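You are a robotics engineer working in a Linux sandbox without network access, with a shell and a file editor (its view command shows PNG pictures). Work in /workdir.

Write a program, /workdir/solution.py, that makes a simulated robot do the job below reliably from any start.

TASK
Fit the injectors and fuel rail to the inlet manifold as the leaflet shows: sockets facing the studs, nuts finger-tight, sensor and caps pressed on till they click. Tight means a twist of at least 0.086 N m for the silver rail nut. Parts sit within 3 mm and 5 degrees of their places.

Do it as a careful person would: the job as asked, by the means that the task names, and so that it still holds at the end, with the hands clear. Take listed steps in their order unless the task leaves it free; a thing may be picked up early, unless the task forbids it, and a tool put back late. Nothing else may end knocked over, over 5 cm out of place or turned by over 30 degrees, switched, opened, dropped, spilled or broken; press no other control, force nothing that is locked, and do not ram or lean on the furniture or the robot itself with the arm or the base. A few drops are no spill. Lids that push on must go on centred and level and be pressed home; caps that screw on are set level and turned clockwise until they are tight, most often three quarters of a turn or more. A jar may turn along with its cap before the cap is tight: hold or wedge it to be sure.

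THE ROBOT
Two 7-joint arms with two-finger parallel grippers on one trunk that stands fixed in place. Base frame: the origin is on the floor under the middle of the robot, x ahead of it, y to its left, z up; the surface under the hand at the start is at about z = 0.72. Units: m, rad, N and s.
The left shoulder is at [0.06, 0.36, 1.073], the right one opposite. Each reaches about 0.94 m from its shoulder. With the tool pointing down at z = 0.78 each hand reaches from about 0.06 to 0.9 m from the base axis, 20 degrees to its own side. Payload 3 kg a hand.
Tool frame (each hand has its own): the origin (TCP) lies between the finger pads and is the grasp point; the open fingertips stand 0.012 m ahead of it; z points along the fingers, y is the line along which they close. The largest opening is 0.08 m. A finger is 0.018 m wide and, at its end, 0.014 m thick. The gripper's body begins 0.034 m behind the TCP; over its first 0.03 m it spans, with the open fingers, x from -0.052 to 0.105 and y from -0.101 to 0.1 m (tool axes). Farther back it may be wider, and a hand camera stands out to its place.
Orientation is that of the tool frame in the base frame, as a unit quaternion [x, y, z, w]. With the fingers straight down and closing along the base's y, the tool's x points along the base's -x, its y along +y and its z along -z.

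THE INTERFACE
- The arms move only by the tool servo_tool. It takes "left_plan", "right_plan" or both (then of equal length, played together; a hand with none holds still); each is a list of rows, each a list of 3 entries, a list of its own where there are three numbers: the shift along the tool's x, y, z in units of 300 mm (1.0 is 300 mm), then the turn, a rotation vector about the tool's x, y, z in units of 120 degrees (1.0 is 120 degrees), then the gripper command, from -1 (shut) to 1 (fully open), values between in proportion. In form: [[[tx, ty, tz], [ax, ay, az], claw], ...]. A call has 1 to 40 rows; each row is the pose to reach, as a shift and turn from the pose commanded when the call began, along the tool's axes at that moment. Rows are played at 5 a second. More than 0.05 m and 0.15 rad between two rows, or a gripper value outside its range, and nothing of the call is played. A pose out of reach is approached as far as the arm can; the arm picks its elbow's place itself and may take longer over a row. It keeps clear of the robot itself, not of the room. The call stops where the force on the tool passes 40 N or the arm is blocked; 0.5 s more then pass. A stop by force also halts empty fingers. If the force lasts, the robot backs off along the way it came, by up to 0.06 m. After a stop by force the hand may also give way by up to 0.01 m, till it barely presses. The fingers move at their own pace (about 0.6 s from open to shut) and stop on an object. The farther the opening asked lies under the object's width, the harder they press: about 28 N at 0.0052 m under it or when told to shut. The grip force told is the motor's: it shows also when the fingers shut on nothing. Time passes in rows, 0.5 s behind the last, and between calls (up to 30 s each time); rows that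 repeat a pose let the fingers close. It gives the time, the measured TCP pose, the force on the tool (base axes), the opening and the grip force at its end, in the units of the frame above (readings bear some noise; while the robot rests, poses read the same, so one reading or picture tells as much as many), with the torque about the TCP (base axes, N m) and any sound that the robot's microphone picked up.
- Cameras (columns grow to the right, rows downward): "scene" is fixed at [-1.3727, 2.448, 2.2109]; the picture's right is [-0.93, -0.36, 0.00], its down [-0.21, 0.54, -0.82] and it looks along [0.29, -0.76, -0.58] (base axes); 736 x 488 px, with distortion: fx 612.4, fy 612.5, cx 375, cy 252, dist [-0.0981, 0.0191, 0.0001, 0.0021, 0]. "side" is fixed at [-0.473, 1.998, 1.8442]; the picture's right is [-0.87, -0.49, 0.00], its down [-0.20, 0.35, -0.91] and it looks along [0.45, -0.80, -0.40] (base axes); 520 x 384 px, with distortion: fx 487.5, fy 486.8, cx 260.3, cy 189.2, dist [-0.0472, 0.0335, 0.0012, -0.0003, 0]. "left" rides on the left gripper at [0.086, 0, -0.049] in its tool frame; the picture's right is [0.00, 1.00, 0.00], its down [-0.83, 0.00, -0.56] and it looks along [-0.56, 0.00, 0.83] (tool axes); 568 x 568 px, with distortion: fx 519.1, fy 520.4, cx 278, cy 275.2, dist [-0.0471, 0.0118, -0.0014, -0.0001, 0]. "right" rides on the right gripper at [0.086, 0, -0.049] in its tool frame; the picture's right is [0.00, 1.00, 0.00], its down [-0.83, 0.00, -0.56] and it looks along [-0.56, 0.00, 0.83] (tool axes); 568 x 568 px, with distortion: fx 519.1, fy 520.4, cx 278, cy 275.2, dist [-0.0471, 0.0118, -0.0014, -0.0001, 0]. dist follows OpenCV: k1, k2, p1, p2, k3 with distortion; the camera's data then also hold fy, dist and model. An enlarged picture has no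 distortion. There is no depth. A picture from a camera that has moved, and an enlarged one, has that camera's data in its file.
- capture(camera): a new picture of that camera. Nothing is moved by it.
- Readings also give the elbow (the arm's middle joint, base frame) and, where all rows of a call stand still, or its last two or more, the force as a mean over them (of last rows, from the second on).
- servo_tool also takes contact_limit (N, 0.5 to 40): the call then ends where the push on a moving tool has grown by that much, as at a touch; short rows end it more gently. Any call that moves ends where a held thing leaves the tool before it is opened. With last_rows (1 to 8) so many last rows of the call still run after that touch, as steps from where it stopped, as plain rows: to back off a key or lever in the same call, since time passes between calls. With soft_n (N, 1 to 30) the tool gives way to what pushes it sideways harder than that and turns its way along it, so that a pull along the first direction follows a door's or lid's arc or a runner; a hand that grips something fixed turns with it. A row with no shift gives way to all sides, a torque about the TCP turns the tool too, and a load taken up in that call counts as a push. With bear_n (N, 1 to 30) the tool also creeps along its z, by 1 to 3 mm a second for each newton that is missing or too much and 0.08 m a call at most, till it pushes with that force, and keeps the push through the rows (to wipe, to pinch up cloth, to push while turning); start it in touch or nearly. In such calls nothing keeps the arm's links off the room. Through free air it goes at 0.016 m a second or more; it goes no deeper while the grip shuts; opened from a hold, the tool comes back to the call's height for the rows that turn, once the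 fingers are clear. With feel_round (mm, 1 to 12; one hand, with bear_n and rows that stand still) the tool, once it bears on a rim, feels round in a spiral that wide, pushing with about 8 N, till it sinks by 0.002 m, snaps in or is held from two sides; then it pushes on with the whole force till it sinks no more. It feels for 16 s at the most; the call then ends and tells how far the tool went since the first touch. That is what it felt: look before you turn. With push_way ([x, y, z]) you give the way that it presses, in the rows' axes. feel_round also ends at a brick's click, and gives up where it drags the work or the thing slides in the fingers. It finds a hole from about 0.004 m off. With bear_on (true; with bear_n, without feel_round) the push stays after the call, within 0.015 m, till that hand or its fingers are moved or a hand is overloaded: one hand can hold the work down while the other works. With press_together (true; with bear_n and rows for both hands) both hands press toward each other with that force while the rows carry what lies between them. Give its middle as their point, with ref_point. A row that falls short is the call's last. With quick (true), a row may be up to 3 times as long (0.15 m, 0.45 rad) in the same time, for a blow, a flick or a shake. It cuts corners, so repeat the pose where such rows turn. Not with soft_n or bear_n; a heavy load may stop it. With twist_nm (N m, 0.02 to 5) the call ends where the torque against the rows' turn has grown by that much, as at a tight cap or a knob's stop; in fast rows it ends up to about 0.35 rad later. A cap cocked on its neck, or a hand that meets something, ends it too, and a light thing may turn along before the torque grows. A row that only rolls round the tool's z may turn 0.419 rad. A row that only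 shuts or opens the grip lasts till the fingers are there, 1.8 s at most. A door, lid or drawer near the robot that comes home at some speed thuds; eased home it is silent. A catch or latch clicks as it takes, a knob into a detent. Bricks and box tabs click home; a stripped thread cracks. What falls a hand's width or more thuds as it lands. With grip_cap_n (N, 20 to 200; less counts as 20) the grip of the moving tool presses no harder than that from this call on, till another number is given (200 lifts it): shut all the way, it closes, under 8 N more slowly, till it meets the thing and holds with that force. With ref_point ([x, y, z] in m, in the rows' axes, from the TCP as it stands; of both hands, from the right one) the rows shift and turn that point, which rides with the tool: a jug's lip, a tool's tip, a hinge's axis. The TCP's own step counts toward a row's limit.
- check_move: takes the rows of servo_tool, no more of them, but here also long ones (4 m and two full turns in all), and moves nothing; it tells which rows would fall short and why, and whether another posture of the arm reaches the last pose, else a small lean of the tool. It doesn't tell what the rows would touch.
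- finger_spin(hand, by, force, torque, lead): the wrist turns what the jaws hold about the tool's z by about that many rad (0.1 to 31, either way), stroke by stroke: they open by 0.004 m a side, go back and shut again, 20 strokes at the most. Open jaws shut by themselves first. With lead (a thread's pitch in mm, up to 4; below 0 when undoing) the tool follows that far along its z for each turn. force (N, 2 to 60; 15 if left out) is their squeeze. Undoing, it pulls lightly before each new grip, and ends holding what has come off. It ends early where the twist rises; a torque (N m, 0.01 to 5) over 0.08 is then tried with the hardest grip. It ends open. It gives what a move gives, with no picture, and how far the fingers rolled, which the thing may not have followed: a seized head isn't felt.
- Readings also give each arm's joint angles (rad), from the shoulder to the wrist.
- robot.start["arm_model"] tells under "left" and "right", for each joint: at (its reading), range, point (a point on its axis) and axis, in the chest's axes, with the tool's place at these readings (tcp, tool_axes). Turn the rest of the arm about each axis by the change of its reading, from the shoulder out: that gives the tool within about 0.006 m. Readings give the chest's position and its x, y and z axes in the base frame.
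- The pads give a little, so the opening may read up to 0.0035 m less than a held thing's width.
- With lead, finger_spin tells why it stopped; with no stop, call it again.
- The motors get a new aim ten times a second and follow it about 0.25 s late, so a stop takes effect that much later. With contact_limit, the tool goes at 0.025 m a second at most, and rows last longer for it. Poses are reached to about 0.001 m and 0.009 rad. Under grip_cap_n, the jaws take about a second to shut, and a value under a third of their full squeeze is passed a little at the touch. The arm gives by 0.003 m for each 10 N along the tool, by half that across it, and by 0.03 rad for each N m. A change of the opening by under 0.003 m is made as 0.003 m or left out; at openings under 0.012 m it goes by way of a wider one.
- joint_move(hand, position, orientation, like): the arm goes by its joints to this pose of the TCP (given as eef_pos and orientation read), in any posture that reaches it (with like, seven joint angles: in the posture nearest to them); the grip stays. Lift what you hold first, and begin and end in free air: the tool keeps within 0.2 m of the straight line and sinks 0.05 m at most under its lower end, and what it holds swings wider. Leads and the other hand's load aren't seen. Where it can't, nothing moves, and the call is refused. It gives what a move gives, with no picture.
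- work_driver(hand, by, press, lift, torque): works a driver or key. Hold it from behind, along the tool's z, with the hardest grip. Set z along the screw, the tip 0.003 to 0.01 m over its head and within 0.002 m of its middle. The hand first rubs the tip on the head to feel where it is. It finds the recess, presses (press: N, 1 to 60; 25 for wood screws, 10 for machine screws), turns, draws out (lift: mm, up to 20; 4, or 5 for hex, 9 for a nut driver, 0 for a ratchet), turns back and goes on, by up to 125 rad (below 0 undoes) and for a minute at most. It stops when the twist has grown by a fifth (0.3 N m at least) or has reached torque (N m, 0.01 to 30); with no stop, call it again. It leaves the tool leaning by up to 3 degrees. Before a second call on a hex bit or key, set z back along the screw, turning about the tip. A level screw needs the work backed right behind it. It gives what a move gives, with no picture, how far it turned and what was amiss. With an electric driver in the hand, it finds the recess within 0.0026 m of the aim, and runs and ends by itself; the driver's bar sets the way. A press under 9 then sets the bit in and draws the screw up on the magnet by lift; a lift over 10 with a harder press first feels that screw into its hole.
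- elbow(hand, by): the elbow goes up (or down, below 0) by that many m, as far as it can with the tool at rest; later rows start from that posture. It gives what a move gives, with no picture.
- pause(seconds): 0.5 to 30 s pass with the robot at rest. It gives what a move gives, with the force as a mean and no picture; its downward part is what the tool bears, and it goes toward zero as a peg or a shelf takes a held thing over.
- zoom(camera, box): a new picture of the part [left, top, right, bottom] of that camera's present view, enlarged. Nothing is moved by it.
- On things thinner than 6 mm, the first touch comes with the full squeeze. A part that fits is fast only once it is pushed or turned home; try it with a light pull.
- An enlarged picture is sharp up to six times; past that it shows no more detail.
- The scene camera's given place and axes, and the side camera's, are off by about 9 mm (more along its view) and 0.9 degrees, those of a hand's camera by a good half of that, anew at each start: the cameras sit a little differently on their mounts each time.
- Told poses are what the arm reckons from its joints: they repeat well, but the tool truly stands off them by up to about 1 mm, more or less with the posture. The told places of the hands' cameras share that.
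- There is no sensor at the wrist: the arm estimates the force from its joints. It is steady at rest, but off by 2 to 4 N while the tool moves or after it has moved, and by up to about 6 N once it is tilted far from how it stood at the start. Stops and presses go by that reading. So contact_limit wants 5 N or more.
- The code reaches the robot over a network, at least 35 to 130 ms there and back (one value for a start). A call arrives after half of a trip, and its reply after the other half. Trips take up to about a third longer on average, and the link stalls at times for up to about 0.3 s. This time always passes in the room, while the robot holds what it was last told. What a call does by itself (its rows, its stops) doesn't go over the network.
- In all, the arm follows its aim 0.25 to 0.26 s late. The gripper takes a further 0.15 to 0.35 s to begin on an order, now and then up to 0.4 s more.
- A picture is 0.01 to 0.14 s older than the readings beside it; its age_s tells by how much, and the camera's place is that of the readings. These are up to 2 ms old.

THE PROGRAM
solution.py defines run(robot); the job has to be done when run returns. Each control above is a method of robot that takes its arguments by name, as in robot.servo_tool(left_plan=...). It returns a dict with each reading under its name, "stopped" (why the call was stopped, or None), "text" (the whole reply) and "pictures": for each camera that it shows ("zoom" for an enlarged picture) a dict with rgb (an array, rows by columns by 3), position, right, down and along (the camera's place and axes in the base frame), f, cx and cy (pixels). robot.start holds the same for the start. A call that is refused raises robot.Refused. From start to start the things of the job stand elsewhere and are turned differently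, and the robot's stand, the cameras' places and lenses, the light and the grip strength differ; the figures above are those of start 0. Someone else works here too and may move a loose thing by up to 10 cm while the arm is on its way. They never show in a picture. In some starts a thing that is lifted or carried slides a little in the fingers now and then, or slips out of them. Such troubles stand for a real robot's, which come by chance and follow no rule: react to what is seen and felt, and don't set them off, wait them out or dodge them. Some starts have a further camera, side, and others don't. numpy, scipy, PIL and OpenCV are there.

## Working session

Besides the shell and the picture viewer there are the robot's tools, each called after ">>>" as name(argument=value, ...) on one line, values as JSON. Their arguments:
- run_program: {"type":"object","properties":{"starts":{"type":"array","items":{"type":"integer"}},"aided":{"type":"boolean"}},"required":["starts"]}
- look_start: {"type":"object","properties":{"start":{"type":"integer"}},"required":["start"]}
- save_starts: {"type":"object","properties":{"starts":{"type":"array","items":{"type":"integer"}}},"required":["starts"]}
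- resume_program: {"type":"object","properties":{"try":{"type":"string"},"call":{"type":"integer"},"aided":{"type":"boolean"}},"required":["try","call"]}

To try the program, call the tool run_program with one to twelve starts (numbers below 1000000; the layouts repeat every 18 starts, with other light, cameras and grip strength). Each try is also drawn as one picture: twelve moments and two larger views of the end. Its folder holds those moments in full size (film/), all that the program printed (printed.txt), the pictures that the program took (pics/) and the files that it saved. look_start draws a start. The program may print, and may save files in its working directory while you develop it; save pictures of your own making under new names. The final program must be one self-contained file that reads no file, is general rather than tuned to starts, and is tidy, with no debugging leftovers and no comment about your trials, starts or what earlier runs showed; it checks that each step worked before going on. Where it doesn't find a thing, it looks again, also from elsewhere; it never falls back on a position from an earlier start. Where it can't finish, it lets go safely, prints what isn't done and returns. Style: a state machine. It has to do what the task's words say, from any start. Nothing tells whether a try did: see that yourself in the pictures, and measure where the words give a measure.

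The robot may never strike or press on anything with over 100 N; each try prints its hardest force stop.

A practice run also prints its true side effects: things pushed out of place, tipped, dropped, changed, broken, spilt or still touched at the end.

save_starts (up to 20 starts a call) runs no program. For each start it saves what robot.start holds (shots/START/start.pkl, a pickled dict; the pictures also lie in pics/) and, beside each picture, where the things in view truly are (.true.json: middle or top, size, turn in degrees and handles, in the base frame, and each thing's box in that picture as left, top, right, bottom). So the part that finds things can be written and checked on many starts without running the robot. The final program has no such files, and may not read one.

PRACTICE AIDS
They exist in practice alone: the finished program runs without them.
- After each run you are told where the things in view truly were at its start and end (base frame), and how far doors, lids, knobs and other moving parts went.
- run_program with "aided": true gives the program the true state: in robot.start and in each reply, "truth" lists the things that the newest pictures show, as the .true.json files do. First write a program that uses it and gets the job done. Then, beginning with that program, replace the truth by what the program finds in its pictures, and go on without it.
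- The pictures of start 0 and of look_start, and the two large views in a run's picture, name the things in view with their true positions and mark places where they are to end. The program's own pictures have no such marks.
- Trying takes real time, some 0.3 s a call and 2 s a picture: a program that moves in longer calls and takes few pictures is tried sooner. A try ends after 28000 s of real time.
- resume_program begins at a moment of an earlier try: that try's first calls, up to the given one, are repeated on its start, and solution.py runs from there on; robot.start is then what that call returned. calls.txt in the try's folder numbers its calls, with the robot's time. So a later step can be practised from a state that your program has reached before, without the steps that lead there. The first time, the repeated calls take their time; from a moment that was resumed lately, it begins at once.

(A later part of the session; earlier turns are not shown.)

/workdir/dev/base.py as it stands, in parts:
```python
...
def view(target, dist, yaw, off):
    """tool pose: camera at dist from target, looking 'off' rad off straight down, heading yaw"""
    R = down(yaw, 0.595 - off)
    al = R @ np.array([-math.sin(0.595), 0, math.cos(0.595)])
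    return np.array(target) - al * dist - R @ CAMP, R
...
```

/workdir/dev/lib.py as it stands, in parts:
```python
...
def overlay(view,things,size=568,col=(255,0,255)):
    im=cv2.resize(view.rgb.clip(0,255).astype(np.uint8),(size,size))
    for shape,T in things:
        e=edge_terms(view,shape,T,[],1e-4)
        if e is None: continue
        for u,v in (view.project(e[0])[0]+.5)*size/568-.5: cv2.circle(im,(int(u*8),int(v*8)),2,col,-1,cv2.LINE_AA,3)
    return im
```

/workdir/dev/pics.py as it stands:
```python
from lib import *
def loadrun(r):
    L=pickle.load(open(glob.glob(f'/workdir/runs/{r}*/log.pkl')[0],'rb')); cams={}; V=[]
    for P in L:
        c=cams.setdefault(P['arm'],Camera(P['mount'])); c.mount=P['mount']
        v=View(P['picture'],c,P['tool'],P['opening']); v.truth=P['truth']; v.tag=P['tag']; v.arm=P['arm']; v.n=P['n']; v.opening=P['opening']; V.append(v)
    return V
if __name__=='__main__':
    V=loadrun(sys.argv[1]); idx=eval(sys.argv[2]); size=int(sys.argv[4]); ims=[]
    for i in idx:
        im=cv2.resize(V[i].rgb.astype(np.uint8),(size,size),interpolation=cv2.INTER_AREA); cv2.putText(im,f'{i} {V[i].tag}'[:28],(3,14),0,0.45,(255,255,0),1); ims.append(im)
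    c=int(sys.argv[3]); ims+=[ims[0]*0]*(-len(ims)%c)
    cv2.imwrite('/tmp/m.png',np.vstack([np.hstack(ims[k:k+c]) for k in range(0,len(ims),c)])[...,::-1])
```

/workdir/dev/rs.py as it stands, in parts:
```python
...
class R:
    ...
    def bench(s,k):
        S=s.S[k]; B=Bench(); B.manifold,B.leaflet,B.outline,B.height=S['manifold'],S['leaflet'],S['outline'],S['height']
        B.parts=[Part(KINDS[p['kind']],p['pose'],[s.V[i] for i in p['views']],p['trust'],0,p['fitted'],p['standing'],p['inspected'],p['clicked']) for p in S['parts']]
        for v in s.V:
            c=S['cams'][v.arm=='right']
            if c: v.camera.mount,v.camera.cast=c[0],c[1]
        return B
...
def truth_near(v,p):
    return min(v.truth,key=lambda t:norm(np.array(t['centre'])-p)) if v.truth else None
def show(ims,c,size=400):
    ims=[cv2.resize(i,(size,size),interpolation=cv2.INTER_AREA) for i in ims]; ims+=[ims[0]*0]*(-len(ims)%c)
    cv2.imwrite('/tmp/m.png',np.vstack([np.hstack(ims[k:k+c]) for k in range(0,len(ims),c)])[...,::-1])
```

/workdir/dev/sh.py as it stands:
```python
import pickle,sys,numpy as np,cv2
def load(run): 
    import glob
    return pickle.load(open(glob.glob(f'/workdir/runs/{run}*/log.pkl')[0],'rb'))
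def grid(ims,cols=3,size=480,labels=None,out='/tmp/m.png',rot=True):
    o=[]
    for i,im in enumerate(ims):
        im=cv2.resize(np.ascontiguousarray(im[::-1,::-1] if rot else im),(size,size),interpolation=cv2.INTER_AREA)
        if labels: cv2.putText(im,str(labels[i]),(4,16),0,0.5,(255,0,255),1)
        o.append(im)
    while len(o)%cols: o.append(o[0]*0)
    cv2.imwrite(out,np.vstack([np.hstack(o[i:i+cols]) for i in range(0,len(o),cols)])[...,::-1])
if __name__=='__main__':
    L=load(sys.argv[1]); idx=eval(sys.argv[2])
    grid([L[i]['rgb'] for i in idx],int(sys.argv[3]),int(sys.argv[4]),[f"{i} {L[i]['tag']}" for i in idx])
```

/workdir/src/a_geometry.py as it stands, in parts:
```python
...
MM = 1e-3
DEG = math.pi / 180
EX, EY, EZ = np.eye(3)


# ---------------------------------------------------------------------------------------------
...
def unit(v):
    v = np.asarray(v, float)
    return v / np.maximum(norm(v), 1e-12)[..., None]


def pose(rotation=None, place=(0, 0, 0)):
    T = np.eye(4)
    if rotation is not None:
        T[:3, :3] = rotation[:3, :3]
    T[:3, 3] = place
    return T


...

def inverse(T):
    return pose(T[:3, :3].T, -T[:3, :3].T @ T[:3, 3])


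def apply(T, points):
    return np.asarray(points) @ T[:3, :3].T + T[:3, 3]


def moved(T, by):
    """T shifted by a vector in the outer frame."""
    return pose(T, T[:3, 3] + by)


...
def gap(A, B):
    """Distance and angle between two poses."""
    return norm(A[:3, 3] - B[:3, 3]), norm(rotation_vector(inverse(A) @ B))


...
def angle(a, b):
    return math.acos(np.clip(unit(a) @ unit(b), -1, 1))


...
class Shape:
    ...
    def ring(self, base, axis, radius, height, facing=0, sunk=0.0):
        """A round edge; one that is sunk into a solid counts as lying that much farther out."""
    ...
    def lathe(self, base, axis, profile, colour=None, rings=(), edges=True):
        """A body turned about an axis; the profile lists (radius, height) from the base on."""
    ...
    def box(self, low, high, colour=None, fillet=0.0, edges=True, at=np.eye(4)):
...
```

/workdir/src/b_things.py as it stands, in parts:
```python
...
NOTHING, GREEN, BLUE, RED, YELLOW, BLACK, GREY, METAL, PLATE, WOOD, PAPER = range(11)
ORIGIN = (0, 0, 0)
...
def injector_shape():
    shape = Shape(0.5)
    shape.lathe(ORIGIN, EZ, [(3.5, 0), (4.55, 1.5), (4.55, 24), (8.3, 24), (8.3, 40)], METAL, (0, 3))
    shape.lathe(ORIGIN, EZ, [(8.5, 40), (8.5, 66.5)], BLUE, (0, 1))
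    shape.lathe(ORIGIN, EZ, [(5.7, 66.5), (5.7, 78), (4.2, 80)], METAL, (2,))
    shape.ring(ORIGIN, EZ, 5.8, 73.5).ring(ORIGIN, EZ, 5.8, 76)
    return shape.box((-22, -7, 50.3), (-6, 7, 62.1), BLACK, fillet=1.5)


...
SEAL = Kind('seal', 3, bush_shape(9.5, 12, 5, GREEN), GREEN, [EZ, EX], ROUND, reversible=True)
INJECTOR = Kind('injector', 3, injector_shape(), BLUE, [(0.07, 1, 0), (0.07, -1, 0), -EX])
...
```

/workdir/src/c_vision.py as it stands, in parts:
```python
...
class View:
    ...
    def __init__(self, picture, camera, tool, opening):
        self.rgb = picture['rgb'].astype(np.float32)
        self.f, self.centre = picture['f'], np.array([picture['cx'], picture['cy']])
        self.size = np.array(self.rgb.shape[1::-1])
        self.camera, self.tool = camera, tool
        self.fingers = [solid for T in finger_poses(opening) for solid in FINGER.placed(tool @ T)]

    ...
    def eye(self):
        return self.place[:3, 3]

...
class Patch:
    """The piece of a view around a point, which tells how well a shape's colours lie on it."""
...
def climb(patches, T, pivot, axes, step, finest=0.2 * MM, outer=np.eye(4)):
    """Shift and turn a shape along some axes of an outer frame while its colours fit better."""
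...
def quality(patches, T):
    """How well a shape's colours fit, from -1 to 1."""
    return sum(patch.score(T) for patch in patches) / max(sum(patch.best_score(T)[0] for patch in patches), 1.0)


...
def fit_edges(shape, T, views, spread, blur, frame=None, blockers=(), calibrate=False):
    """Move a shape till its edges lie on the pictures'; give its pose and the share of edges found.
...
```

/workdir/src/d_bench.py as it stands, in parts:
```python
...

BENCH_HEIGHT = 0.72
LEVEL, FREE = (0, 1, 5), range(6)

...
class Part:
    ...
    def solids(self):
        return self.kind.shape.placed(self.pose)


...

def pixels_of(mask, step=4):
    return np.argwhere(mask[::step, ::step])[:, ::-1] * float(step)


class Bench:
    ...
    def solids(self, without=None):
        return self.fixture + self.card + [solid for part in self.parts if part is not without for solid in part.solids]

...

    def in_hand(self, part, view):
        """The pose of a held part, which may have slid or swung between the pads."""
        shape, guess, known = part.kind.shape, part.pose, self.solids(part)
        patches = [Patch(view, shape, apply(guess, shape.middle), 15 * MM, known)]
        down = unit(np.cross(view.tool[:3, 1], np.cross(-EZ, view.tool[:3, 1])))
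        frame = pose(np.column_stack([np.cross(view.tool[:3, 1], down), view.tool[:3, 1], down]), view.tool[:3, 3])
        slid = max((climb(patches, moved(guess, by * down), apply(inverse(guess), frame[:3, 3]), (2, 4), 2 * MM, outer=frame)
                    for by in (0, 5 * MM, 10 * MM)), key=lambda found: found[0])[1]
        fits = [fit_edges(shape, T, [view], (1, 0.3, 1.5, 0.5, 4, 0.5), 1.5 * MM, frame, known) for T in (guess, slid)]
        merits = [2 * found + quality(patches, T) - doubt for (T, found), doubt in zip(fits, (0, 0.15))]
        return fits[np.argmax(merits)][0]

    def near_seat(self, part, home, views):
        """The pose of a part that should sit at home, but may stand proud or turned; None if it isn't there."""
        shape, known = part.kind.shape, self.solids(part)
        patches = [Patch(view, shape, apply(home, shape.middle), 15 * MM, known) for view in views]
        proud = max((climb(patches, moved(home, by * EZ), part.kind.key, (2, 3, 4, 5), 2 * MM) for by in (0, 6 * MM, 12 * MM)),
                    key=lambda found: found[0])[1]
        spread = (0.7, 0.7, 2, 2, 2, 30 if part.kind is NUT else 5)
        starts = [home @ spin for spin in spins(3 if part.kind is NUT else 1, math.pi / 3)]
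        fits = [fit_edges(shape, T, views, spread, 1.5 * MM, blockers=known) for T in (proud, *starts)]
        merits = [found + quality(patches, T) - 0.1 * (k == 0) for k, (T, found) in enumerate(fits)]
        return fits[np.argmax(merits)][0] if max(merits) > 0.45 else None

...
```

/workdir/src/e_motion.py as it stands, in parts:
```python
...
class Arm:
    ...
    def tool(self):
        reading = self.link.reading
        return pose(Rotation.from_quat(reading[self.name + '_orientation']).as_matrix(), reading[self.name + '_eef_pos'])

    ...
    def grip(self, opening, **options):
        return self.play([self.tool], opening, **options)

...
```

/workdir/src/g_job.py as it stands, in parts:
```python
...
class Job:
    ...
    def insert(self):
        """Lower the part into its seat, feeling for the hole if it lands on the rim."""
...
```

```bash
cd /workdir && cat dev/x_run.py dev/rs.py dev/tr.sh dev/cl.sh
```

```text
import pickle,time,os,traceback
np.set_printoptions(precision=2,suppress=True,linewidth=200)
LOG=[]; SNAP=[]; TXT=open('texts.txt','w'); TR=open('trace.txt','w'); TAG=['']; NCALL=[0]; KEYS=set(); T0=time.time()
def note(*a):
    s=' '.join(str(x) for x in a); TR.write(s+'\n'); TR.flush(); TXT.write('## '+s+'\n')
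_call=Link.call
def call(self,control,**a):
    try: r=_call(self,control,**a)
    except Trouble as e: note('   REFUSED',e); raise
    NCALL[0]+=1
    new=set(r)-KEYS
    if new: KEYS.update(new); TXT.write(f'KEYS {sorted(new)}\n')
    arm=a.get('hand') or a.get('camera') or ('left' if 'left_plan' in a else 'right'); other='right_' if arm=='left' else 'left_'
    txt='\n'.join(l for l in r['text'].split('\n') if not l.startswith(('chest','truth',other)) and '_elbow' not in l and 'joints allow' not in l)
    TXT.write(f"--- {NCALL[0]} {TAG[0]} {control} {({k:(len(v) if k.endswith('plan') else v) for k,v in a.items()})}\n{txt[:1500]}\n"); TXT.flush()
    if r.get('stopped') or 'heard:' in r['text']: note('    ',NCALL[0],control,(r.get('stopped') or '')[:110],[l for l in r['text'].split('\n') if l.startswith('heard')] or '')
    self.last=r
    return r
Link.call=call
_look=Arm.look
def look(self,*a,**k):
    v=_look(self,*a,**k); r=self.link.last
    LOG.append(dict(picture=dict(r['pictures']['zoom']),arm=self.name,tag=TAG[0],tool=v.tool,mount=self.camera.mount,opening=self.opening,truth=r.get('truth'),n=NCALL[0]))
    v.n=len(LOG)-1; v.truth=r.get('truth')
    return v
Arm.look=look
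def rel(job,p): return (apply(inverse(job.bench.manifold),p)*1e3).round().astype(int)
def snapshot(job,name):
    B=job.bench; h=job.hop
    SNAP.append(dict(state=name,call=NCALL[0],pics=len(LOG),manifold=B.manifold,leaflet=B.leaflet,outline=B.outline,height=B.height,
        parts=[dict(kind=KINDS.index(p.kind),pose=p.pose,views=[v.n for v in p.views],trust=p.trust,fitted=p.fitted,standing=p.standing,inspected=p.inspected,clicked=p.clicked) for p in B.parts],
        seats=[None if s.part not in B.parts else B.parts.index(s.part) for s in job.seats], arm=job.arm.name,
        cams=[None if a.camera is None else (a.camera.mount,a.camera.cast,a.told_mount) for a in job.arms],
        reading={k:v for k,v in job.link.reading.items() if k not in ('pictures','text','truth')},
        held=B.parts.index(job.held) if job.held in B.parts else None, home=job.home,
        hop=None if h is None else dict(h._asdict(),arm=h.arm.name,part=B.parts.index(h.part) if h.part in B.parts else None,seat=None if h.seat is None else (job.seats+HOLDERS).index(h.seat))))
def describe(job):
    h=job.hop; G=h.grip
    where='SEAT' if h.seat and h.seat.final else 'holder%s'%(h.seat.spot,) if h.seat else 'spot%s'%(h.target[:2,3].round(2),)
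    return f"{h.arm.name[0]} {h.part.kind.name} at {rel(job,h.part.point)} -> {where} c{h.cost:.1f} th{np.degrees(np.arccos(np.clip(-G[2,2],-1,1))):.0f} pick{np.degrees(np.arccos(np.clip(-h.pick[2,2],-1,1))):.0f} tip{apply(G,(0,0,.012))[2]*1e3:.0f} w{h.width*1e3:.0f}+{(h.opening-h.width)*1e3:.0f}"
def traced(name):
    f=getattr(Job,name)
    def g(self):
        TAG[0]=name; snapshot(self,name); t=time.process_time(); n=len(LOG); h=self.hop
        note(f"[{len(SNAP)-1}] t{self.link.reading['t']:.0f} c{NCALL[0]} p{n} {name}")
        try: nxt=f(self)
        except Trouble as e: note('    TROUBLE',e); raise
        if name in ('choose','approach') and self.hop is not h and self.hop is not None: note('    ',describe(self))
        if name=='carry' and h is not None: d=inverse(h.grip)@self.hop.grip; note('     slide',(d[:3,3]*1e3).round(1),(rotation_vector(d)/DEG).round(1),'drift',((self.home[:3,3]-(self.hop.target@self.hop.grip)[:3,3])*1e3).round(1),'open %.1f'%(self.arm.opening*1e3))
        if name=='insert': note('     left %.1f'%(self.height_left()*1e3))
        if name in('calibrate','search'): note('     missing',{k.name:self.bench.missing(k) for k in KINDS if self.bench.missing(k)})
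        if time.process_time()-t>5: note('     cpu %.1f'%(time.process_time()-t))
        return nxt
    g.__name__=name; setattr(Job,name,g)
for _n in [n for n in ('survey calibrate search choose approach pick carry put_down insert tighten release check review recover finish give_up inspect shove clear replan').split() if hasattr(Job,n)]: traced(_n)
_near=Bench.near_seat
def near(self,part,home,views):
    s=_near(self,part,home,views)
    note('     near_seat',part.kind.name,None if s is None else (((apply(s,part.kind.key)-apply(home,part.kind.key))*1e3).round(1),(rotation_vector(inverse(home)@s)/DEG).round(1)))
    return s
Bench.near_seat=near
_refit=Bench.refit
def refit(self,part,views):
    s=_refit(self,part,views)
    note('     refit',None if s is None else (((s.point-part.point)*1e3).round(1),'%.0f deg'%(gap(s.pose,part.pose)[1]/DEG),'trust %.2f'%s.trust))
    return s
Bench.refit=refit
_inh=Bench.in_hand
def inh(self,part,view):
    T=_inh(self,part,view)
    if view.truth:
        c=apply(T,part.kind.shape.middle); t=min(view.truth,key=lambda t:norm(c-t['centre'])); R=view.tool[:3,:3]
        note('     in_hand truth-guess',((t['centre']-apply(part.pose,part.kind.shape.middle))*1e3).round(1),'truth-fit',((t['centre']-c)*1e3).round(1),'tilt',t['tilt'],'fit %.0f'%(angle(T[:3,2],EZ)/DEG),'yaw',t['yaw'])
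    return T
Bench.in_hand=inh
def restore(job,S):
    B=job.bench; B.manifold,B.leaflet,B.outline,B.height=S['manifold'],S['leaflet'],S['outline'],S['height']
    B.parts=[Part(KINDS[p['kind']],p['pose'],[],p['trust'],0,p['fitted'],p['standing'],p['inspected'],p['clicked']) for p in S['parts']]
    for s,k in zip(job.seats,S['seats']): s.part=None if k is None else B.parts[k]
    for a,(m,c,t) in zip(job.arms,S['cams']): a.camera=Camera(m); a.camera.cast=c; a.told_mount=t
    job.arm=job.arms[S['arm']=='right']; job.views=None; job.home=S['home']
    job.held=None if S['held'] is None else B.parts[S['held']]
    job.seat=next((s for s in job.seats if s.part is None),None)
    h=S['hop']
    if h and h['part'] is not None: job.hop=Hop(**dict(h,arm=job.arms[h['arm']=='right'],part=B.parts[h['part']],seat=None if h['seat'] is None else (job.seats+HOLDERS)[h['seat']]))
RESUME=None     # (run folder, snapshot number)
SETUP=None
def run(robot):
    job=Job(robot)
    try:
        if RESUME:
            S=pickle.load(open(f'/workdir/runs/{RESUME[0]}/snap.pkl','rb'))[RESUME[1]]; restore(job,S)
            if job.held is not None:
                job.arm.aim=job.hop.width-6*MM if job.held.kind is SEAL else 0
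            job.survey=getattr(job,S['state'])
        if SETUP: SETUP(job)
        job.run()
    except Exception:
        note(traceback.format_exc()); raise
    finally:
        note('END t',job.link.reading['t'],'real %.0f'%(time.time()-T0)); snapshot(job,'end')
        pickle.dump(SNAP,open('snap.pkl','wb')); pickle.dump(LOG,open('log.pkl','wb'))
from pics import *
class R:
    def __init__(s,run):
        s.V=loadrun(run); s.S=pickle.load(open(glob.glob(f'/workdir/runs/{run}*/snap.pkl')[0],'rb')); s.run=run
        s.n=int(glob.glob(f'/workdir/runs/{run}*')[0].split('start')[1])
    def bench(s,k):
        S=s.S[k]; B=Bench(); B.manifold,B.leaflet,B.outline,B.height=S['manifold'],S['leaflet'],S['outline'],S['height']
        B.parts=[Part(KINDS[p['kind']],p['pose'],[s.V[i] for i in p['views']],p['trust'],0,p['fitted'],p['standing'],p['inspected'],p['clicked']) for p in S['parts']]
        for v in s.V:
            c=S['cams'][v.arm=='right']
            if c: v.camera.mount,v.camera.cast=c[0],c[1]
        return B
    def job(s,k):
        S=s.S[k]
        class F:
            class Refused(Exception): pass
            start=pickle.load(open(f'/workdir/shots/{s.n%18}/start.pkl','rb'))
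        F.start.update(S['reading'])
        job=Job(F); B=job.bench=s.bench(k)
        for st,i in zip(job.seats,S['seats']): st.part=None if i is None else B.parts[i]
        for a,c in zip(job.arms,S['cams']):
            a.camera=Camera(c[0]); a.camera.cast=c[1]; a.told_mount=c[2]
        job.arm=job.arms[S['arm']=='right']; job.views=None; job.home=S['home']
        job.held=None if S['held'] is None else B.parts[S['held']]
        job.seat=next((x for x in job.seats if x.part is None),None); h=S['hop']
        if h and h['part'] is not None: job.hop=Hop(**dict(h,arm=job.arms[h['arm']=='right'],part=B.parts[h['part']],seat=None if h['seat'] is None else (job.seats+HOLDERS)[h['seat']]))
        return job
def truth_near(v,p):
    return min(v.truth,key=lambda t:norm(np.array(t['centre'])-p)) if v.truth else None
def show(ims,c,size=400):
    ims=[cv2.resize(i,(size,size),interpolation=cv2.INTER_AREA) for i in ims]; ims+=[ims[0]*0]*(-len(ims)%c)
    cv2.imwrite('/tmp/m.png',np.vstack([np.hstack(ims[k:k+c]) for k in range(0,len(ims),c)])[...,::-1])
#!/bin/sh
# compact trace: tr.sh RUN FROM TO
python3 - "$@" <<'PY'
import sys,re,glob
f=glob.glob(f'/workdir/runs/{sys.argv[1]}*/trace.txt')[0]; a=int(sys.argv[2]) if len(sys.argv)>2 else 0; b=int(sys.argv[3]) if len(sys.argv)>3 else 9999
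out=[];k=-1
for l in open(f):
    l=l.strip().replace('array','').replace('; the commanded pose is now the measured one','').replace('servo_tool stopped in ','').replace('the force on the tool changed by as much as was asked','touch')
    l=re.sub(r'; the commanded pose now li.*','',l); l=re.sub(r' +',' ',l).replace('[ ','[')
    m=re.match(r'\[(\d+)\] ',l)
    if m: k=int(m.group(1))
    if a<=k<=b:
        if m: out.append(l)
        elif out: out[-1]+=' | '+l
print('\n'.join(o[:330] for o in out))
PY
#!/bin/sh
# compact calls: cl.sh RUN FROM TO
python3 - "$@" <<'PY'
import sys,re,glob
t=open(glob.glob(f'/workdir/runs/{sys.argv[1]}*/texts.txt')[0]).read()
for blk in re.split(r'^--- ',t,flags=re.M)[1:]:
    n=int(blk.split()[0])
    if int(sys.argv[2])<=n<=int(sys.argv[3]):
        L=[l for l in blk.split('\n') if l and not l.startswith(('##','KEYS')) and not any(k in l for k in ('moment','mean force','gripper_force')+(() if len(sys.argv)>4 else ('joint angles','orientation')))]
        s=' '.join(L); s=re.sub(r'(left|right)_(eef_pos|wrist_force|gripper_width|joint angles|orientation): ','',s); s=re.sub(r"'push_way': \[[^]]*\]",'',s); s=re.sub(r'(\.\d{4})\d+',r'\1',s)
        print(s.replace('servo_tool','').replace('; the commanded pose is now the measured one','')[:420 if len(sys.argv)>4 else 250])
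PY
```

```bash
cd /workdir && cat dev/pics.py && cat dev/lib.py && cat dev/t_plan.py && sed -n 1,60p dev/fake.py && ls /tmp/*.pk | wc -l && ls cache | head -50
```

```text
from lib import *
def loadrun(r):
    L=pickle.load(open(glob.glob(f'/workdir/runs/{r}*/log.pkl')[0],'rb')); cams={}; V=[]
    for P in L:
        c=cams.setdefault(P['arm'],Camera(P['mount'])); c.mount=P['mount']
        v=View(P['picture'],c,P['tool'],P['opening']); v.truth=P['truth']; v.tag=P['tag']; v.arm=P['arm']; v.n=P['n']; v.opening=P['opening']; V.append(v)
    return V
if __name__=='__main__':
    V=loadrun(sys.argv[1]); idx=eval(sys.argv[2]); size=int(sys.argv[4]); ims=[]
    for i in idx:
        im=cv2.resize(V[i].rgb.astype(np.uint8),(size,size),interpolation=cv2.INTER_AREA); cv2.putText(im,f'{i} {V[i].tag}'[:28],(3,14),0,0.45,(255,255,0),1); ims.append(im)
    c=int(sys.argv[3]); ims+=[ims[0]*0]*(-len(ims)%c)
    cv2.imwrite('/tmp/m.png',np.vstack([np.hstack(ims[k:k+c]) for k in range(0,len(ims),c)])[...,::-1])
import sys,glob,pickle,time,json; sys.path.insert(0,'/workdir/dev')
from sh import load,grid
exec(compile(''.join(open(f).read() for f in sorted(glob.glob('/workdir/src/*.py'))),'/workdir/solution.py','exec'))
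np.set_printoptions(precision=2,suppress=True,linewidth=170)
NOM=pose(np.array([[0,1,0],[-0.8266,0,-0.5628],[-0.5628,0,0.8266]]).T,(0.086,0,-0.0485))
def told(P):
    U,_,V=np.linalg.svd(np.array([P['right'],P['down'],P['along']]).T); return pose(U@V,P['position'])
def mkview(P,cams):
    P=dict(P)
    if 'dist' in P:
        K=np.array([[P['f'],0,P['cx']],[0,P['fy'],P['cy']],[0,0,1]]); K2=np.array([[504.9,0,277.7],[0,504.9,274.2],[0,0,1]])
        P['rgb']=cv2.undistort(P['rgb'],K,np.array(P['dist']),None,K2); P.update(f=504.9,cx=277.7,cy=274.2)
    v=View(P,cams[P['arm']],pose(told(P)@inverse(NOM),P['pose'][0]),P['width']); v.truth=P.get('truth'); v.arm=P['arm']; v.tag=P['tag']; v.P=P; return v
def survey(s):
    cams={n:Camera(NOM.copy()) for n in ('left','right')}
    return [mkview(P,cams) for P in pickle.load(open(sorted(glob.glob(f'/workdir/runs/0[01][901]_start{s}/log.pkl'))[-1],'rb'))]
def overlay(view,things,size=568,col=(255,0,255)):
    im=cv2.resize(view.rgb.clip(0,255).astype(np.uint8),(size,size))
    for shape,T in things:
        e=edge_terms(view,shape,T,[],1e-4)
        if e is None: continue
        for u,v in (view.project(e[0])[0]+.5)*size/568-.5: cv2.circle(im,(int(u*8),int(v*8)),2,col,-1,cv2.LINE_AA,3)
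    return im
from fake import *
def desc(h,B):
    G=h.grip; tl=np.degrees(np.arccos(-G[2,2])); pl=h.target@G
    where='SEAT' if h.seat and h.seat.final else 'holder%s'%(h.seat.spot,) if h.seat else 'spot%s'%(h.target[:2,3].round(2),)
    return f"{h.arm.name[0]} {where} c{h.cost:.1f} th{tl:.0f} pick{np.degrees(np.arccos(-h.pick[2,2])):.0f} tip{apply(G,(0,0,.012))[2]*1e3:.0f} m{(h.opening-h.width)*1e3:.0f} yaw{np.degrees(np.arctan2(-pl[1,0],-pl[0,0])):.0f}"
if __name__=='__main__':
  for k in KINDS:
    t=time.time(); g=grips_of(k); print(k.name,len(g.tools),round(time.time()-t,1),end='; ')
  print()
  for n in eval(sys.argv[1]):
    link=Link(Fake(n)); B=bench(n); arms=[Arm(link,s) for s in ('left','right')]
    print('== start',n,B.manifold[:2,3])
    for seat in leaflet_seats():
        t=time.time(); parts=B.loose(seat.kind)
        if not parts: print('  no',seat.kind.name); B.parts.append(Part(seat.kind,seat.home(B),fitted=True)); continue
        part=min(parts,key=lambda p:norm(p.point-seat.home(B)[:3,3])); held=False; out=[]; at=apply(inverse(B.manifold),part.point)*1e3
        for i in range(4):
            h=Planner(B,arms,part).route(part.pose,seat,held)
            if h is None: out.append('NONE'); break
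            out.append(desc(h,B)); part.pose=h.target; held=bool(h.seat)
            if h.seat and h.seat.final: break
        part.pose=seat.home(B); part.fitted=True
        if len(sys.argv)<3 or 'NONE' in out or len(out)>1+(seat.kind in (INJECTOR,SENSOR)) or float(out[0].split(' c')[1].split()[0])>(10 if seat.kind in (INJECTOR,SENSOR) else 5):
            print(f'  {seat.kind.name[:8]:8} {at.round()} {time.time()-t:.1f}s',' | '.join(out))
from lib import *
class Fake:
    class Refused(Exception): pass
    def __init__(s,n): s.start=pickle.load(open(f'/workdir/shots/{n}/start.pkl','rb'))
def bench(n):
    B=Bench(); parts,B.manifold,B.leaflet,B.outline=pickle.load(open(f'/tmp/bench{n}.pk','rb')); B.height=B.manifold[2,3]
    B.parts=[Part(KINDS[k],T) for k,T in parts]; return B
if __name__=='__main__':
    link=Link(Fake(0)); B=bench(0)
    for n in ('left','right'):
        arm=Arm(link,n); arm.camera=Camera(NOM)
        for s,h in ((35,-65),(5,-10),(45,0),(35,65)):
            t=time.time(); T=arm.viewpoint(apply(B.manifold,(0.01,0,0.06)),(0.3,0.38,0.46),s*DEG,h*DEG,B); t1=time.time()
            q,c=arm.chain.solve(T[None]); room=Room(B); t2=time.time()
            p=next(arm.ways(T,q[0],B)); t3=time.time(); ok=arm.has_room(p,room,None,.08); t4=time.time(); qq=arm.chain.follow(arm.joints,p)
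            print(n,T[:3,3],(T@NOM)[:3,2],q[0],c,len(p),ok,None if qq is None else (qq[-1],arm.chain.strain(qq[-1:])),np.diff([t,t1,t2,t3,t4,time.time()]))
38
bench0.pk
bench1.pk
bench10.pk
bench11.pk
bench12.pk
bench13.pk
bench14.pk
bench15.pk
bench16.pk
bench17.pk
bench2.pk
bench3.pk
bench4.pk
bench5.pk
bench6.pk
bench7.pk
bench8.pk
bench9.pk
cal0.pk
cal1.pk
cal10.pk
cal11.pk
cal12.pk
cal13.pk
cal14.pk
cal15.pk
cal16.pk
cal17.pk
cal2.pk
cal3.pk
cal4.pk
cal5.pk
cal6.pk
cal7.pk
cal8.pk
cal9.pk
job_0.2179_519.100.pk
```

View /workdir/start0/pics/000_side.png

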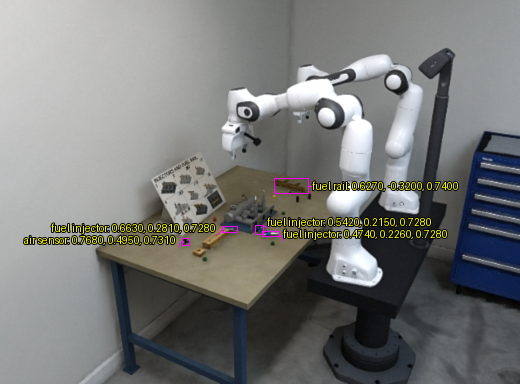

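```bash
cd /workdir && cp -r src cache/src_before_ctx5 && python3 - <<'EOF'
import re
def sub(f,a,b):
    s=open(f).read(); assert s.count(a)==1,(f,a,s.count(a)); open(f,'w').write(s.replace(a,b))
sub('src/a_geometry.py','''def inverse(T):
    return pose(T[:3, :3].T, -T[:3, :3].T @ T[:3, 3])


''','')
sub('src/a_geometry.py','EX, EY, EZ = np.eye(3)\n','EX, EY, EZ = np.eye(3)\ninverse = np.linalg.inv\n')
sub('src/b_things.py','''(4.55, 24), (8.3, 24), (8.3, 40)], METAL, (0, 3))
    shape.lathe(ORIGIN, EZ, [(8.5, 40), (8.5, 66.5)], BLUE, (0, 1))
    shape.lathe(ORIGIN, EZ, [(5.7, 66.5), (5.7, 78), (4.2, 80)], METAL, (2,))
    shape.ring(ORIGIN, EZ, 5.8, 73.5).ring(ORIGIN, EZ, 5.8, 76)
    return shape.box((-22, -7, 50.3), (-6, 7, 62.1), BLACK, fillet=1.5)''','''(4.55, 24), (8.4, 24), (8.4, 40.3)], METAL, (0, 3))
    shape.lathe(ORIGIN, EZ, [(8.5, 40.3), (8.5, 65.3), (7.8, 66)], BLUE, (0, 1, 2))
    shape.lathe(ORIGIN, EZ, [(5.5, 66), (5.5, 77.8), (4.2, 80)], METAL, (1, 2))
    shape.ring(ORIGIN, EZ, 5.6, 73.8).ring(ORIGIN, EZ, 5.6, 76.4)
    return shape.box((-21.8, -7, 50), (-6, 7, 62), BLACK, fillet=1.5)''')
sub('src/c_vision.py','self.camera, self.tool = camera, tool','self.camera, self.tool, self.opening = camera, tool, opening')
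s=open('src/d_bench.py').read()
a=s.index('    def in_hand'); b=s.index('    def near_seat')
s=s[:a]+'''    def in_hand(self, part, view, width):
        """The pose of a part of some width that is held; it may have slid, swung or been squashed between the pads."""
        shape, known, across = part.kind.shape, self.solids(part), view.tool[:3, 1]
        squash = min(view.opening / width, 1) if part.kind is SEAL else 1
        guess = view.tool @ np.diag([1, squash, 1, 1]) @ inverse(view.tool) @ part.pose
        patches = [Patch(view, shape, apply(guess, shape.middle), 15 * MM, known)]
        down = unit(np.cross(across, np.cross(-EZ, across)))
        frame = pose(np.column_stack([np.cross(across, down), across, down]), view.tool[:3, 3])
        axes = (0, 2) if shape.radius < 0.02 else (0, 2, 4)
        slid = max((climb(patches, moved(guess, by * down), apply(inverse(guess), frame[:3, 3]), axes, 2 * MM, outer=frame)
                    for by in (0, 5 * MM, 10 * MM)), key=lambda found: found[0])[1]
        spread = (1, 0.3, 1.5, 0.7, 4, 3 if part.kind is INJECTOR else 0.7)
        fits = [fit_edges(shape, T, [view], spread, 1.5 * MM, frame, known) for T in (guess, slid)]
        changes = [T @ inverse(guess) @ part.pose for T, _ in fits]
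        merits = [2 * found + quality(patches, T) - 0.1 * k - 0.3 * gap(change, part.pose)[1]
                  for k, ((T, found), change) in enumerate(zip(fits, changes))]
        return changes[np.argmax(merits)]

'''+s[b:]
open('src/d_bench.py','w').write(s)
EOF
cat > dev/t_inhand.py <<'EOF'
from rs import *
for run in sys.argv[1:]:
    r=R(run)
    for k,S in enumerate(r.S[:-1]):
        if S['state']!='carry' or r.S[k+1]['pics']==S['pics']: continue
        if r.S[k-1]['state']!='pick': continue
        job=r.job(k); v=r.V[S['pics']]; part=job.held; part.pose=v.tool@inverse(job.hop.grip)
        T=job.bench.in_hand(part,v,job.hop.width); c=apply(T,part.kind.shape.middle); t=truth_near(v,c)
        g=apply(part.pose,part.kind.shape.middle)
        print(run,k,S['pics'],part.kind.name[:8],'guess err',((t['centre']-g)*1e3).round(1),'fit err',((t['centre']-c)*1e3).round(1),'tilt true',t['tilt'],'fit %.1f'%(angle(T[:3,2],EZ)/DEG),'yaw',t['yaw'],'fit %.1f'%np.degrees(np.arctan2(T[1,0],T[0,0])))
EOF
cd dev && python3 t_inhand.py 016_start26 016_start21 016_start31 016_start34 015_start26 015_start21
```

```text
016_start26 5 17 seal guess err [-0.4 -0.7  1. ] fit err [ 0.5 -0.9 -1.3] tilt true 2 fit 0.7 yaw 51.0 fit -15.5
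016_start26 12 20 seal guess err [-0.9  0.1  0.5] fit err [ 0.3  0.1 -1.6] tilt true 1 fit 0.2 yaw 157.0 fit 0.4
016_start26 20 24 seal guess err [-0.4 -0.3  0.9] fit err [ 0.9 -0.1 -1.1] tilt true 0 fit 0.1 yaw 11.0 fit 14.8
016_start26 45 31 injector guess err [ 0.4 -0.5 -0.1] fit err [ 0.1 -0.3  0.2] tilt true 0 fit 0.6 yaw -32.0 fit 58.1
016_start26 51 33 injector guess err [-0.8 -0.2  0.7] fit err [-0.5 -0.3 -1.2] tilt true 3 fit 3.7 yaw -90.0 fit 0.4
016_start26 58 36 injector guess err [ 0.5 -1.   0.4] fit err [ 1.3 -0.6 -0. ] tilt true 1 fit 0.2 yaw 29.0 fit 118.6
016_start26 100 50 injector guess err [-0.9  0.  -0. ] fit err [-0.8  0.1 -0.3] tilt true 1 fit 0.9 yaw -91.0 fit -1.1
016_start26 110 53 injector guess err [0.  0.2 0.7] fit err [ 0.  -0.8  0. ] tilt true 0 fit 0.4 yaw -91.0 fit -1.3
016_start26 117 56 spacer guess err [-1.6 -0.6  0.5] fit err [-1.  -0.5  0. ] tilt true 1 fit 0.5 yaw 73.0 fit 15.0
016_start26 124 59 spacer guess err [-0.3 -0.3  1.1] fit err [-0.5 -0.3  0.4] tilt true 1 fit 0.8 yaw 53.0 fit -15.2
016_start26 133 62 fuel rai guess err [-0.4 -0.5  0.7] fit err [-0.6 -0.2  0.1] tilt true 0 fit 0.3 yaw -90.0 fit -0.5
016_start26 146 67 rail nut guess err [-0.3 -0.5 -1.3] fit err [-1.1 -0.9  0.4] tilt true 0 fit 1.4 yaw 120.0 fit 30.3
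016_start26 154 70 rail nut guess err [-0.   0.  -0.6] fit err [-0.1 -0.1 -0. ] tilt true 0 fit 0.3 yaw -165.0 fit 105.2
016_start26 162 73 red cap guess err [-1.4 -0.3  0.9] fit err [-1.3 -0.4  0.4] tilt true 0 fit 1.9 yaw -162.0 fit -14.7
016_start26 169 76 yellow c guess err [-0.7  0.6  0.2] fit err [-1.5  1.   0.1] tilt true 1 fit 1.2 yaw 54.0 fit -14.9
016_start26 176 79 air sens guess err [0.4 0.3 2.1] fit err [-0.1 -0.8  3.2] tilt true 0 fit 2.2 yaw 59.0 fit 149.7
016_start26 182 81 air sens guess err [1.8 0.5 1.6] fit err [1.5 0.5 0.9] tilt true 1 fit 2.2 yaw -89.0 fit 0.7
016_start21 5 17 seal guess err [-0.8  0.4  1.2] fit err [ 1.  -0.2 -1. ] tilt true 0 fit 0.2 yaw 171.0 fit -15.0
016_start21 13 21 seal guess err [-0.3 -0.1 -0.1] fit err [ 1.1 -0.2 -1.3] tilt true 0 fit 0.5 yaw 38.0 fit 0.0
016_start21 23 27 seal guess err [-0.8 -0.2  0.2] fit err [-4.  -0.2 -1.3] tilt true 0 fit 3.2 yaw -138.0 fit -179.7
016_start21 30 30 seal guess err [-0.  -0.2 -0.3] fit err [ 1.5  0.2 -2. ] tilt true 1 fit 0.3 yaw 55.0 fit 14.7
016_start21 41 34 injector guess err [-0.6 -0.2  0.6] fit err [ 0.1 -0.5  0. ] tilt true 0 fit 0.4 yaw -31.0 fit 59.0
016_start21 47 36 injector guess err [-1.  -0.4  1. ] fit err [-1.7 -0.5 -0.1] tilt true 3 fit 2.0 yaw -90.0 fit -0.3
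016_start31 5 17 seal guess err [-0.1  0.1  1.1] fit err [ 1.3 -0.3 -0.4] tilt true 0 fit 0.6 yaw -29.0 fit -14.9
016_start31 13 21 seal guess err [-0.1 -0.1  1.5] fit err [ 1.5 -0.2 -0.5] tilt true 1 fit 0.8 yaw -123.0 fit 0.2
016_start31 25 29 seal guess err [-1.1  0.3 -0.7] fit err [-3.3  0.4 -1.8] tilt true 1 fit 2.7 yaw 53.0 fit 179.6
016_start34 5 17 seal guess err [-1.   0.1  2.2] fit err [ 0.6 -0.4 -0.2] tilt true 0 fit 0.1 yaw -91.0 fit -14.9
016_start34 13 21 seal guess err [-0.1  0.   1.3] fit err [ 1.6  0.1 -0.7] tilt true 0 fit 0.1 yaw -164.0 fit 0.0
016_start34 25 29 seal guess err [-0.1  0.3  0.6] fit err [ 0.6  0.3 -0.1] tilt true 3 fit 0.6 yaw -168.0 fit 0.2
016_start34 34 34 seal guess err [-0.  -0.3  0.1] fit err [ 0.3  1.2 -1.1] tilt true 1 fit 0.5 yaw 132.0 fit 75.1
016_start34 42 38 injector guess err [-0.5  0.3 -0.3] fit err [ 0.4 -0.4 -0.4] tilt true 0 fit 0.4 yaw -30.0 fit 60.4
016_start34 48 40 injector guess err [-1.6 -0.1  1.8] fit err [-0.7 -0.1  0.3] tilt true 0 fit 0.6 yaw -90.0 fit -0.1
016_start34 76 50 injector guess err [-0.4  0.2  0.8] fit err [-0.5  0.4 -0.4] tilt true 1 fit 1.7 yaw -90.0 fit -0.2
016_start34 83 53 injector guess err [-1.6  0.7 -0.3] fit err [-0.7  0.1 -0.3] tilt true 0 fit 0.7 yaw -30.0 fit 60.2
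016_start34 89 55 injector guess err [-1.7  0.7  1.5] fit err [-0.4  0.8  0.2] tilt true 0 fit 0.4 yaw -90.0 fit 0.2
015_start26 7 19 seal guess err [-0.5  0.9  1.5] fit err [ 0.6  0.8 -0.2] tilt true 1 fit 0.6 yaw 70.0 fit -15.2
015_start21 18 23 seal guess err [-0.5  0.2  1.2] fit err [ 0.6 -0.2 -0.7] tilt true 0 fit 0.1 yaw -156.0 fit -15.0
015_start21 29 27 seal guess err [0.2 0.3 2.1] fit err [ 1.5  0.1 -0.8] tilt true 0 fit 0.0 yaw -15.0 fit 0.1
015_start21 36 30 seal guess err [-1.  -0.4  1. ] fit err [ 0.1 -0.2 -0.4] tilt true 1 fit 1.0 yaw 95.0 fit 15.1
```

```bash
cd /workdir/dev && cat > /tmp/t.py <<'EOF'
import sys; sys.path.insert(0,'/workdir/dev')
from rs import *
ims=[]
for run,k in (('016_start21',5),('016_start21',23),('016_start31',25),('016_start34',34)):
    r=R(run); S=r.S[k]; job=r.job(k); v=r.V[S['pics']]; part=job.held; part.pose=v.tool@inverse(job.hop.grip)
    t=truth_near(v,part.point); sq=v.tool@np.diag([1,v.opening/0.019,1,1])@inverse(v.tool)
    T=moved(part.pose,t['centre']-apply(part.pose,SEAL.shape.middle)); print(v.opening,t,job.hop.grip[:3,3],job.hop.grip[2,2])
    ims.append(overlay(v,[(SEAL.shape,sq@T)],568)[100:468,100:468])
show(ims,4,368)
EOF
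python3 /tmp/t.py
```

```text
0.0151 {'name': 'injector seal', 'centre': [0.575, 0.003, 0.801], 'size': [0.019, 0.019, 0.012], 'yaw': 171.0, 'tilt': 0, 'foot_top_z': [0.794, 0.807]} [0.   0.   0.02] -1.0
0.0151 {'name': 'injector seal', 'centre': [0.578, 0.081, 0.801], 'size': [0.019, 0.019, 0.012], 'yaw': -138.0, 'tilt': 0, 'foot_top_z': [0.795, 0.807]} [-0.    0.    0.02] -0.9781476007338057
0.015 {'name': 'injector seal', 'centre': [0.577, 0.131, 0.8], 'size': [0.019, 0.019, 0.012], 'yaw': 53.0, 'tilt': 1, 'foot_top_z': [0.794, 0.806]} [-0.    0.    0.02] -0.9781476007338057
0.0151 {'name': 'injector seal', 'centre': [0.628, 0.158, 0.8], 'size': [0.019, 0.019, 0.012], 'yaw': 132.0, 'tilt': 1, 'foot_top_z': [0.794, 0.807]} [0.   0.   0.02] -1.0
```

View /tmp/m.png

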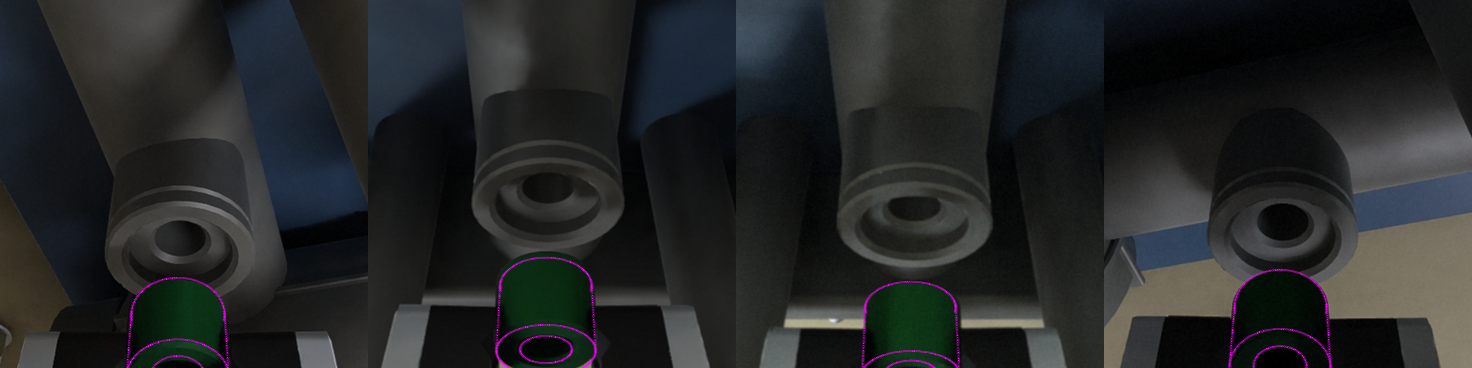

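```bash
cd /workdir && python3 - <<'EOF'
s=open('src/d_bench.py').read()
a=s.index('    def in_hand'); b=s.index('    def near_seat')
s=s[:a]+'''    def in_hand(self, part, view, width):
        """The pose of a held part of some width; it may have slid, swung or been squashed between the pads."""
        shape, known, across = part.kind.shape, self.solids(part), view.tool[:3, 1]
        down = unit(np.cross(across, np.cross(-EZ, across)))
        frame = pose(np.column_stack([np.cross(across, down), across, down]), view.tool[:3, 3])
        squash = max(1 - view.opening / width, 0) if part.kind is SEAL else 0
        guess = part.pose @ oval(shape, part.pose[:3, :3].T @ across, squash)
        patches = [Patch(view, shape, apply(guess, shape.middle), 15 * MM, known)]
        small = shape.radius < 0.02
        slid = max((climb(patches, moved(guess, by * down), apply(inverse(guess), frame[:3, 3]), (2,) if small else (2, 4),
                          2 * MM, outer=frame) for by in (0, 5 * MM, 10 * MM)), key=lambda found: found[0])[1]
        spread = (0.15, 0.3, 1.5, 0.3, 0.3, 0.3) if part.kind is SEAL else (1, 0.3, 1.5, 0.7, 4, 3 if part.kind is INJECTOR else 0.7)
        fits = [fit_edges(shape, T, [view], spread, 1.5 * MM, frame, known) for T in (guess, slid)]
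        merits = [2 * found + quality(patches, T) - 0.1 * k - 0.3 * angle(T[:3, 2], guess[:3, 2]) for k, (T, found) in enumerate(fits)]
        return fits[np.argmax(merits)][0] @ inverse(guess) @ part.pose

'''+s[b:]
s=s.replace('''def pixels_of(''','''def oval(shape, across, squash):
    """The map that squashes a ring by some share along a direction, so that it bulges out the other way."""
    frame = pose(np.column_stack([unit(np.cross(across, EZ)), across, EZ]), shape.middle)
    return frame @ np.diag([1 + BULGE * squash, 1 - squash, 1, 1]) @ inverse(frame) if squash else np.eye(4)


def pixels_of(''').replace('BENCH_HEIGHT = 0.72','BENCH_HEIGHT = 0.72\nBULGE = 0.3')
open('src/d_bench.py','w').write(s)
EOF
cat > /tmp/t.py <<'EOF'
import sys; sys.path.insert(0,'/workdir/dev')
import lib
from rs import *
C=[]
for run in '016_start26 016_start21 016_start31 016_start34 015_start26 015_start21'.split():
    r=R(run)
    for k,S in enumerate(r.S[:-1]):
        if S['state']!='carry' or r.S[k+1]['pics']==S['pics'] or r.S[k-1]['state']!='pick': continue
        job=r.job(k); v=r.V[S['pics']]; part=job.held
        if part.kind is not SEAL: continue
        part.pose=v.tool@inverse(job.hop.grip); t=truth_near(v,part.point); row=[(t['centre']-part.point)*1e3]
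        for b in (0,0.25,0.5):
            lib.BULGE=b
            T=job.bench.in_hand(part,v,job.hop.width); row.append((t['centre']-apply(T,SEAL.shape.middle))*1e3)
        C.append(np.concatenate(row))
    del r
C=np.array(C); print(C.mean(0)); print(C.std(0)); print(np.abs(C).max(0))
EOF
python3 /tmp/t.py
```

```text
[-0.44  0.02  0.86 -0.36 -0.01 -0.03 -0.39 -0.   -0.05 -0.4   0.01  0.02]
[0.4  0.36 0.76 0.43 0.37 0.57 0.42 0.37 0.57 0.42 0.37 0.64]
[1.13 0.91 2.18 1.18 0.99 1.17 1.19 1.   1.14 1.16 1.01 1.19]
```

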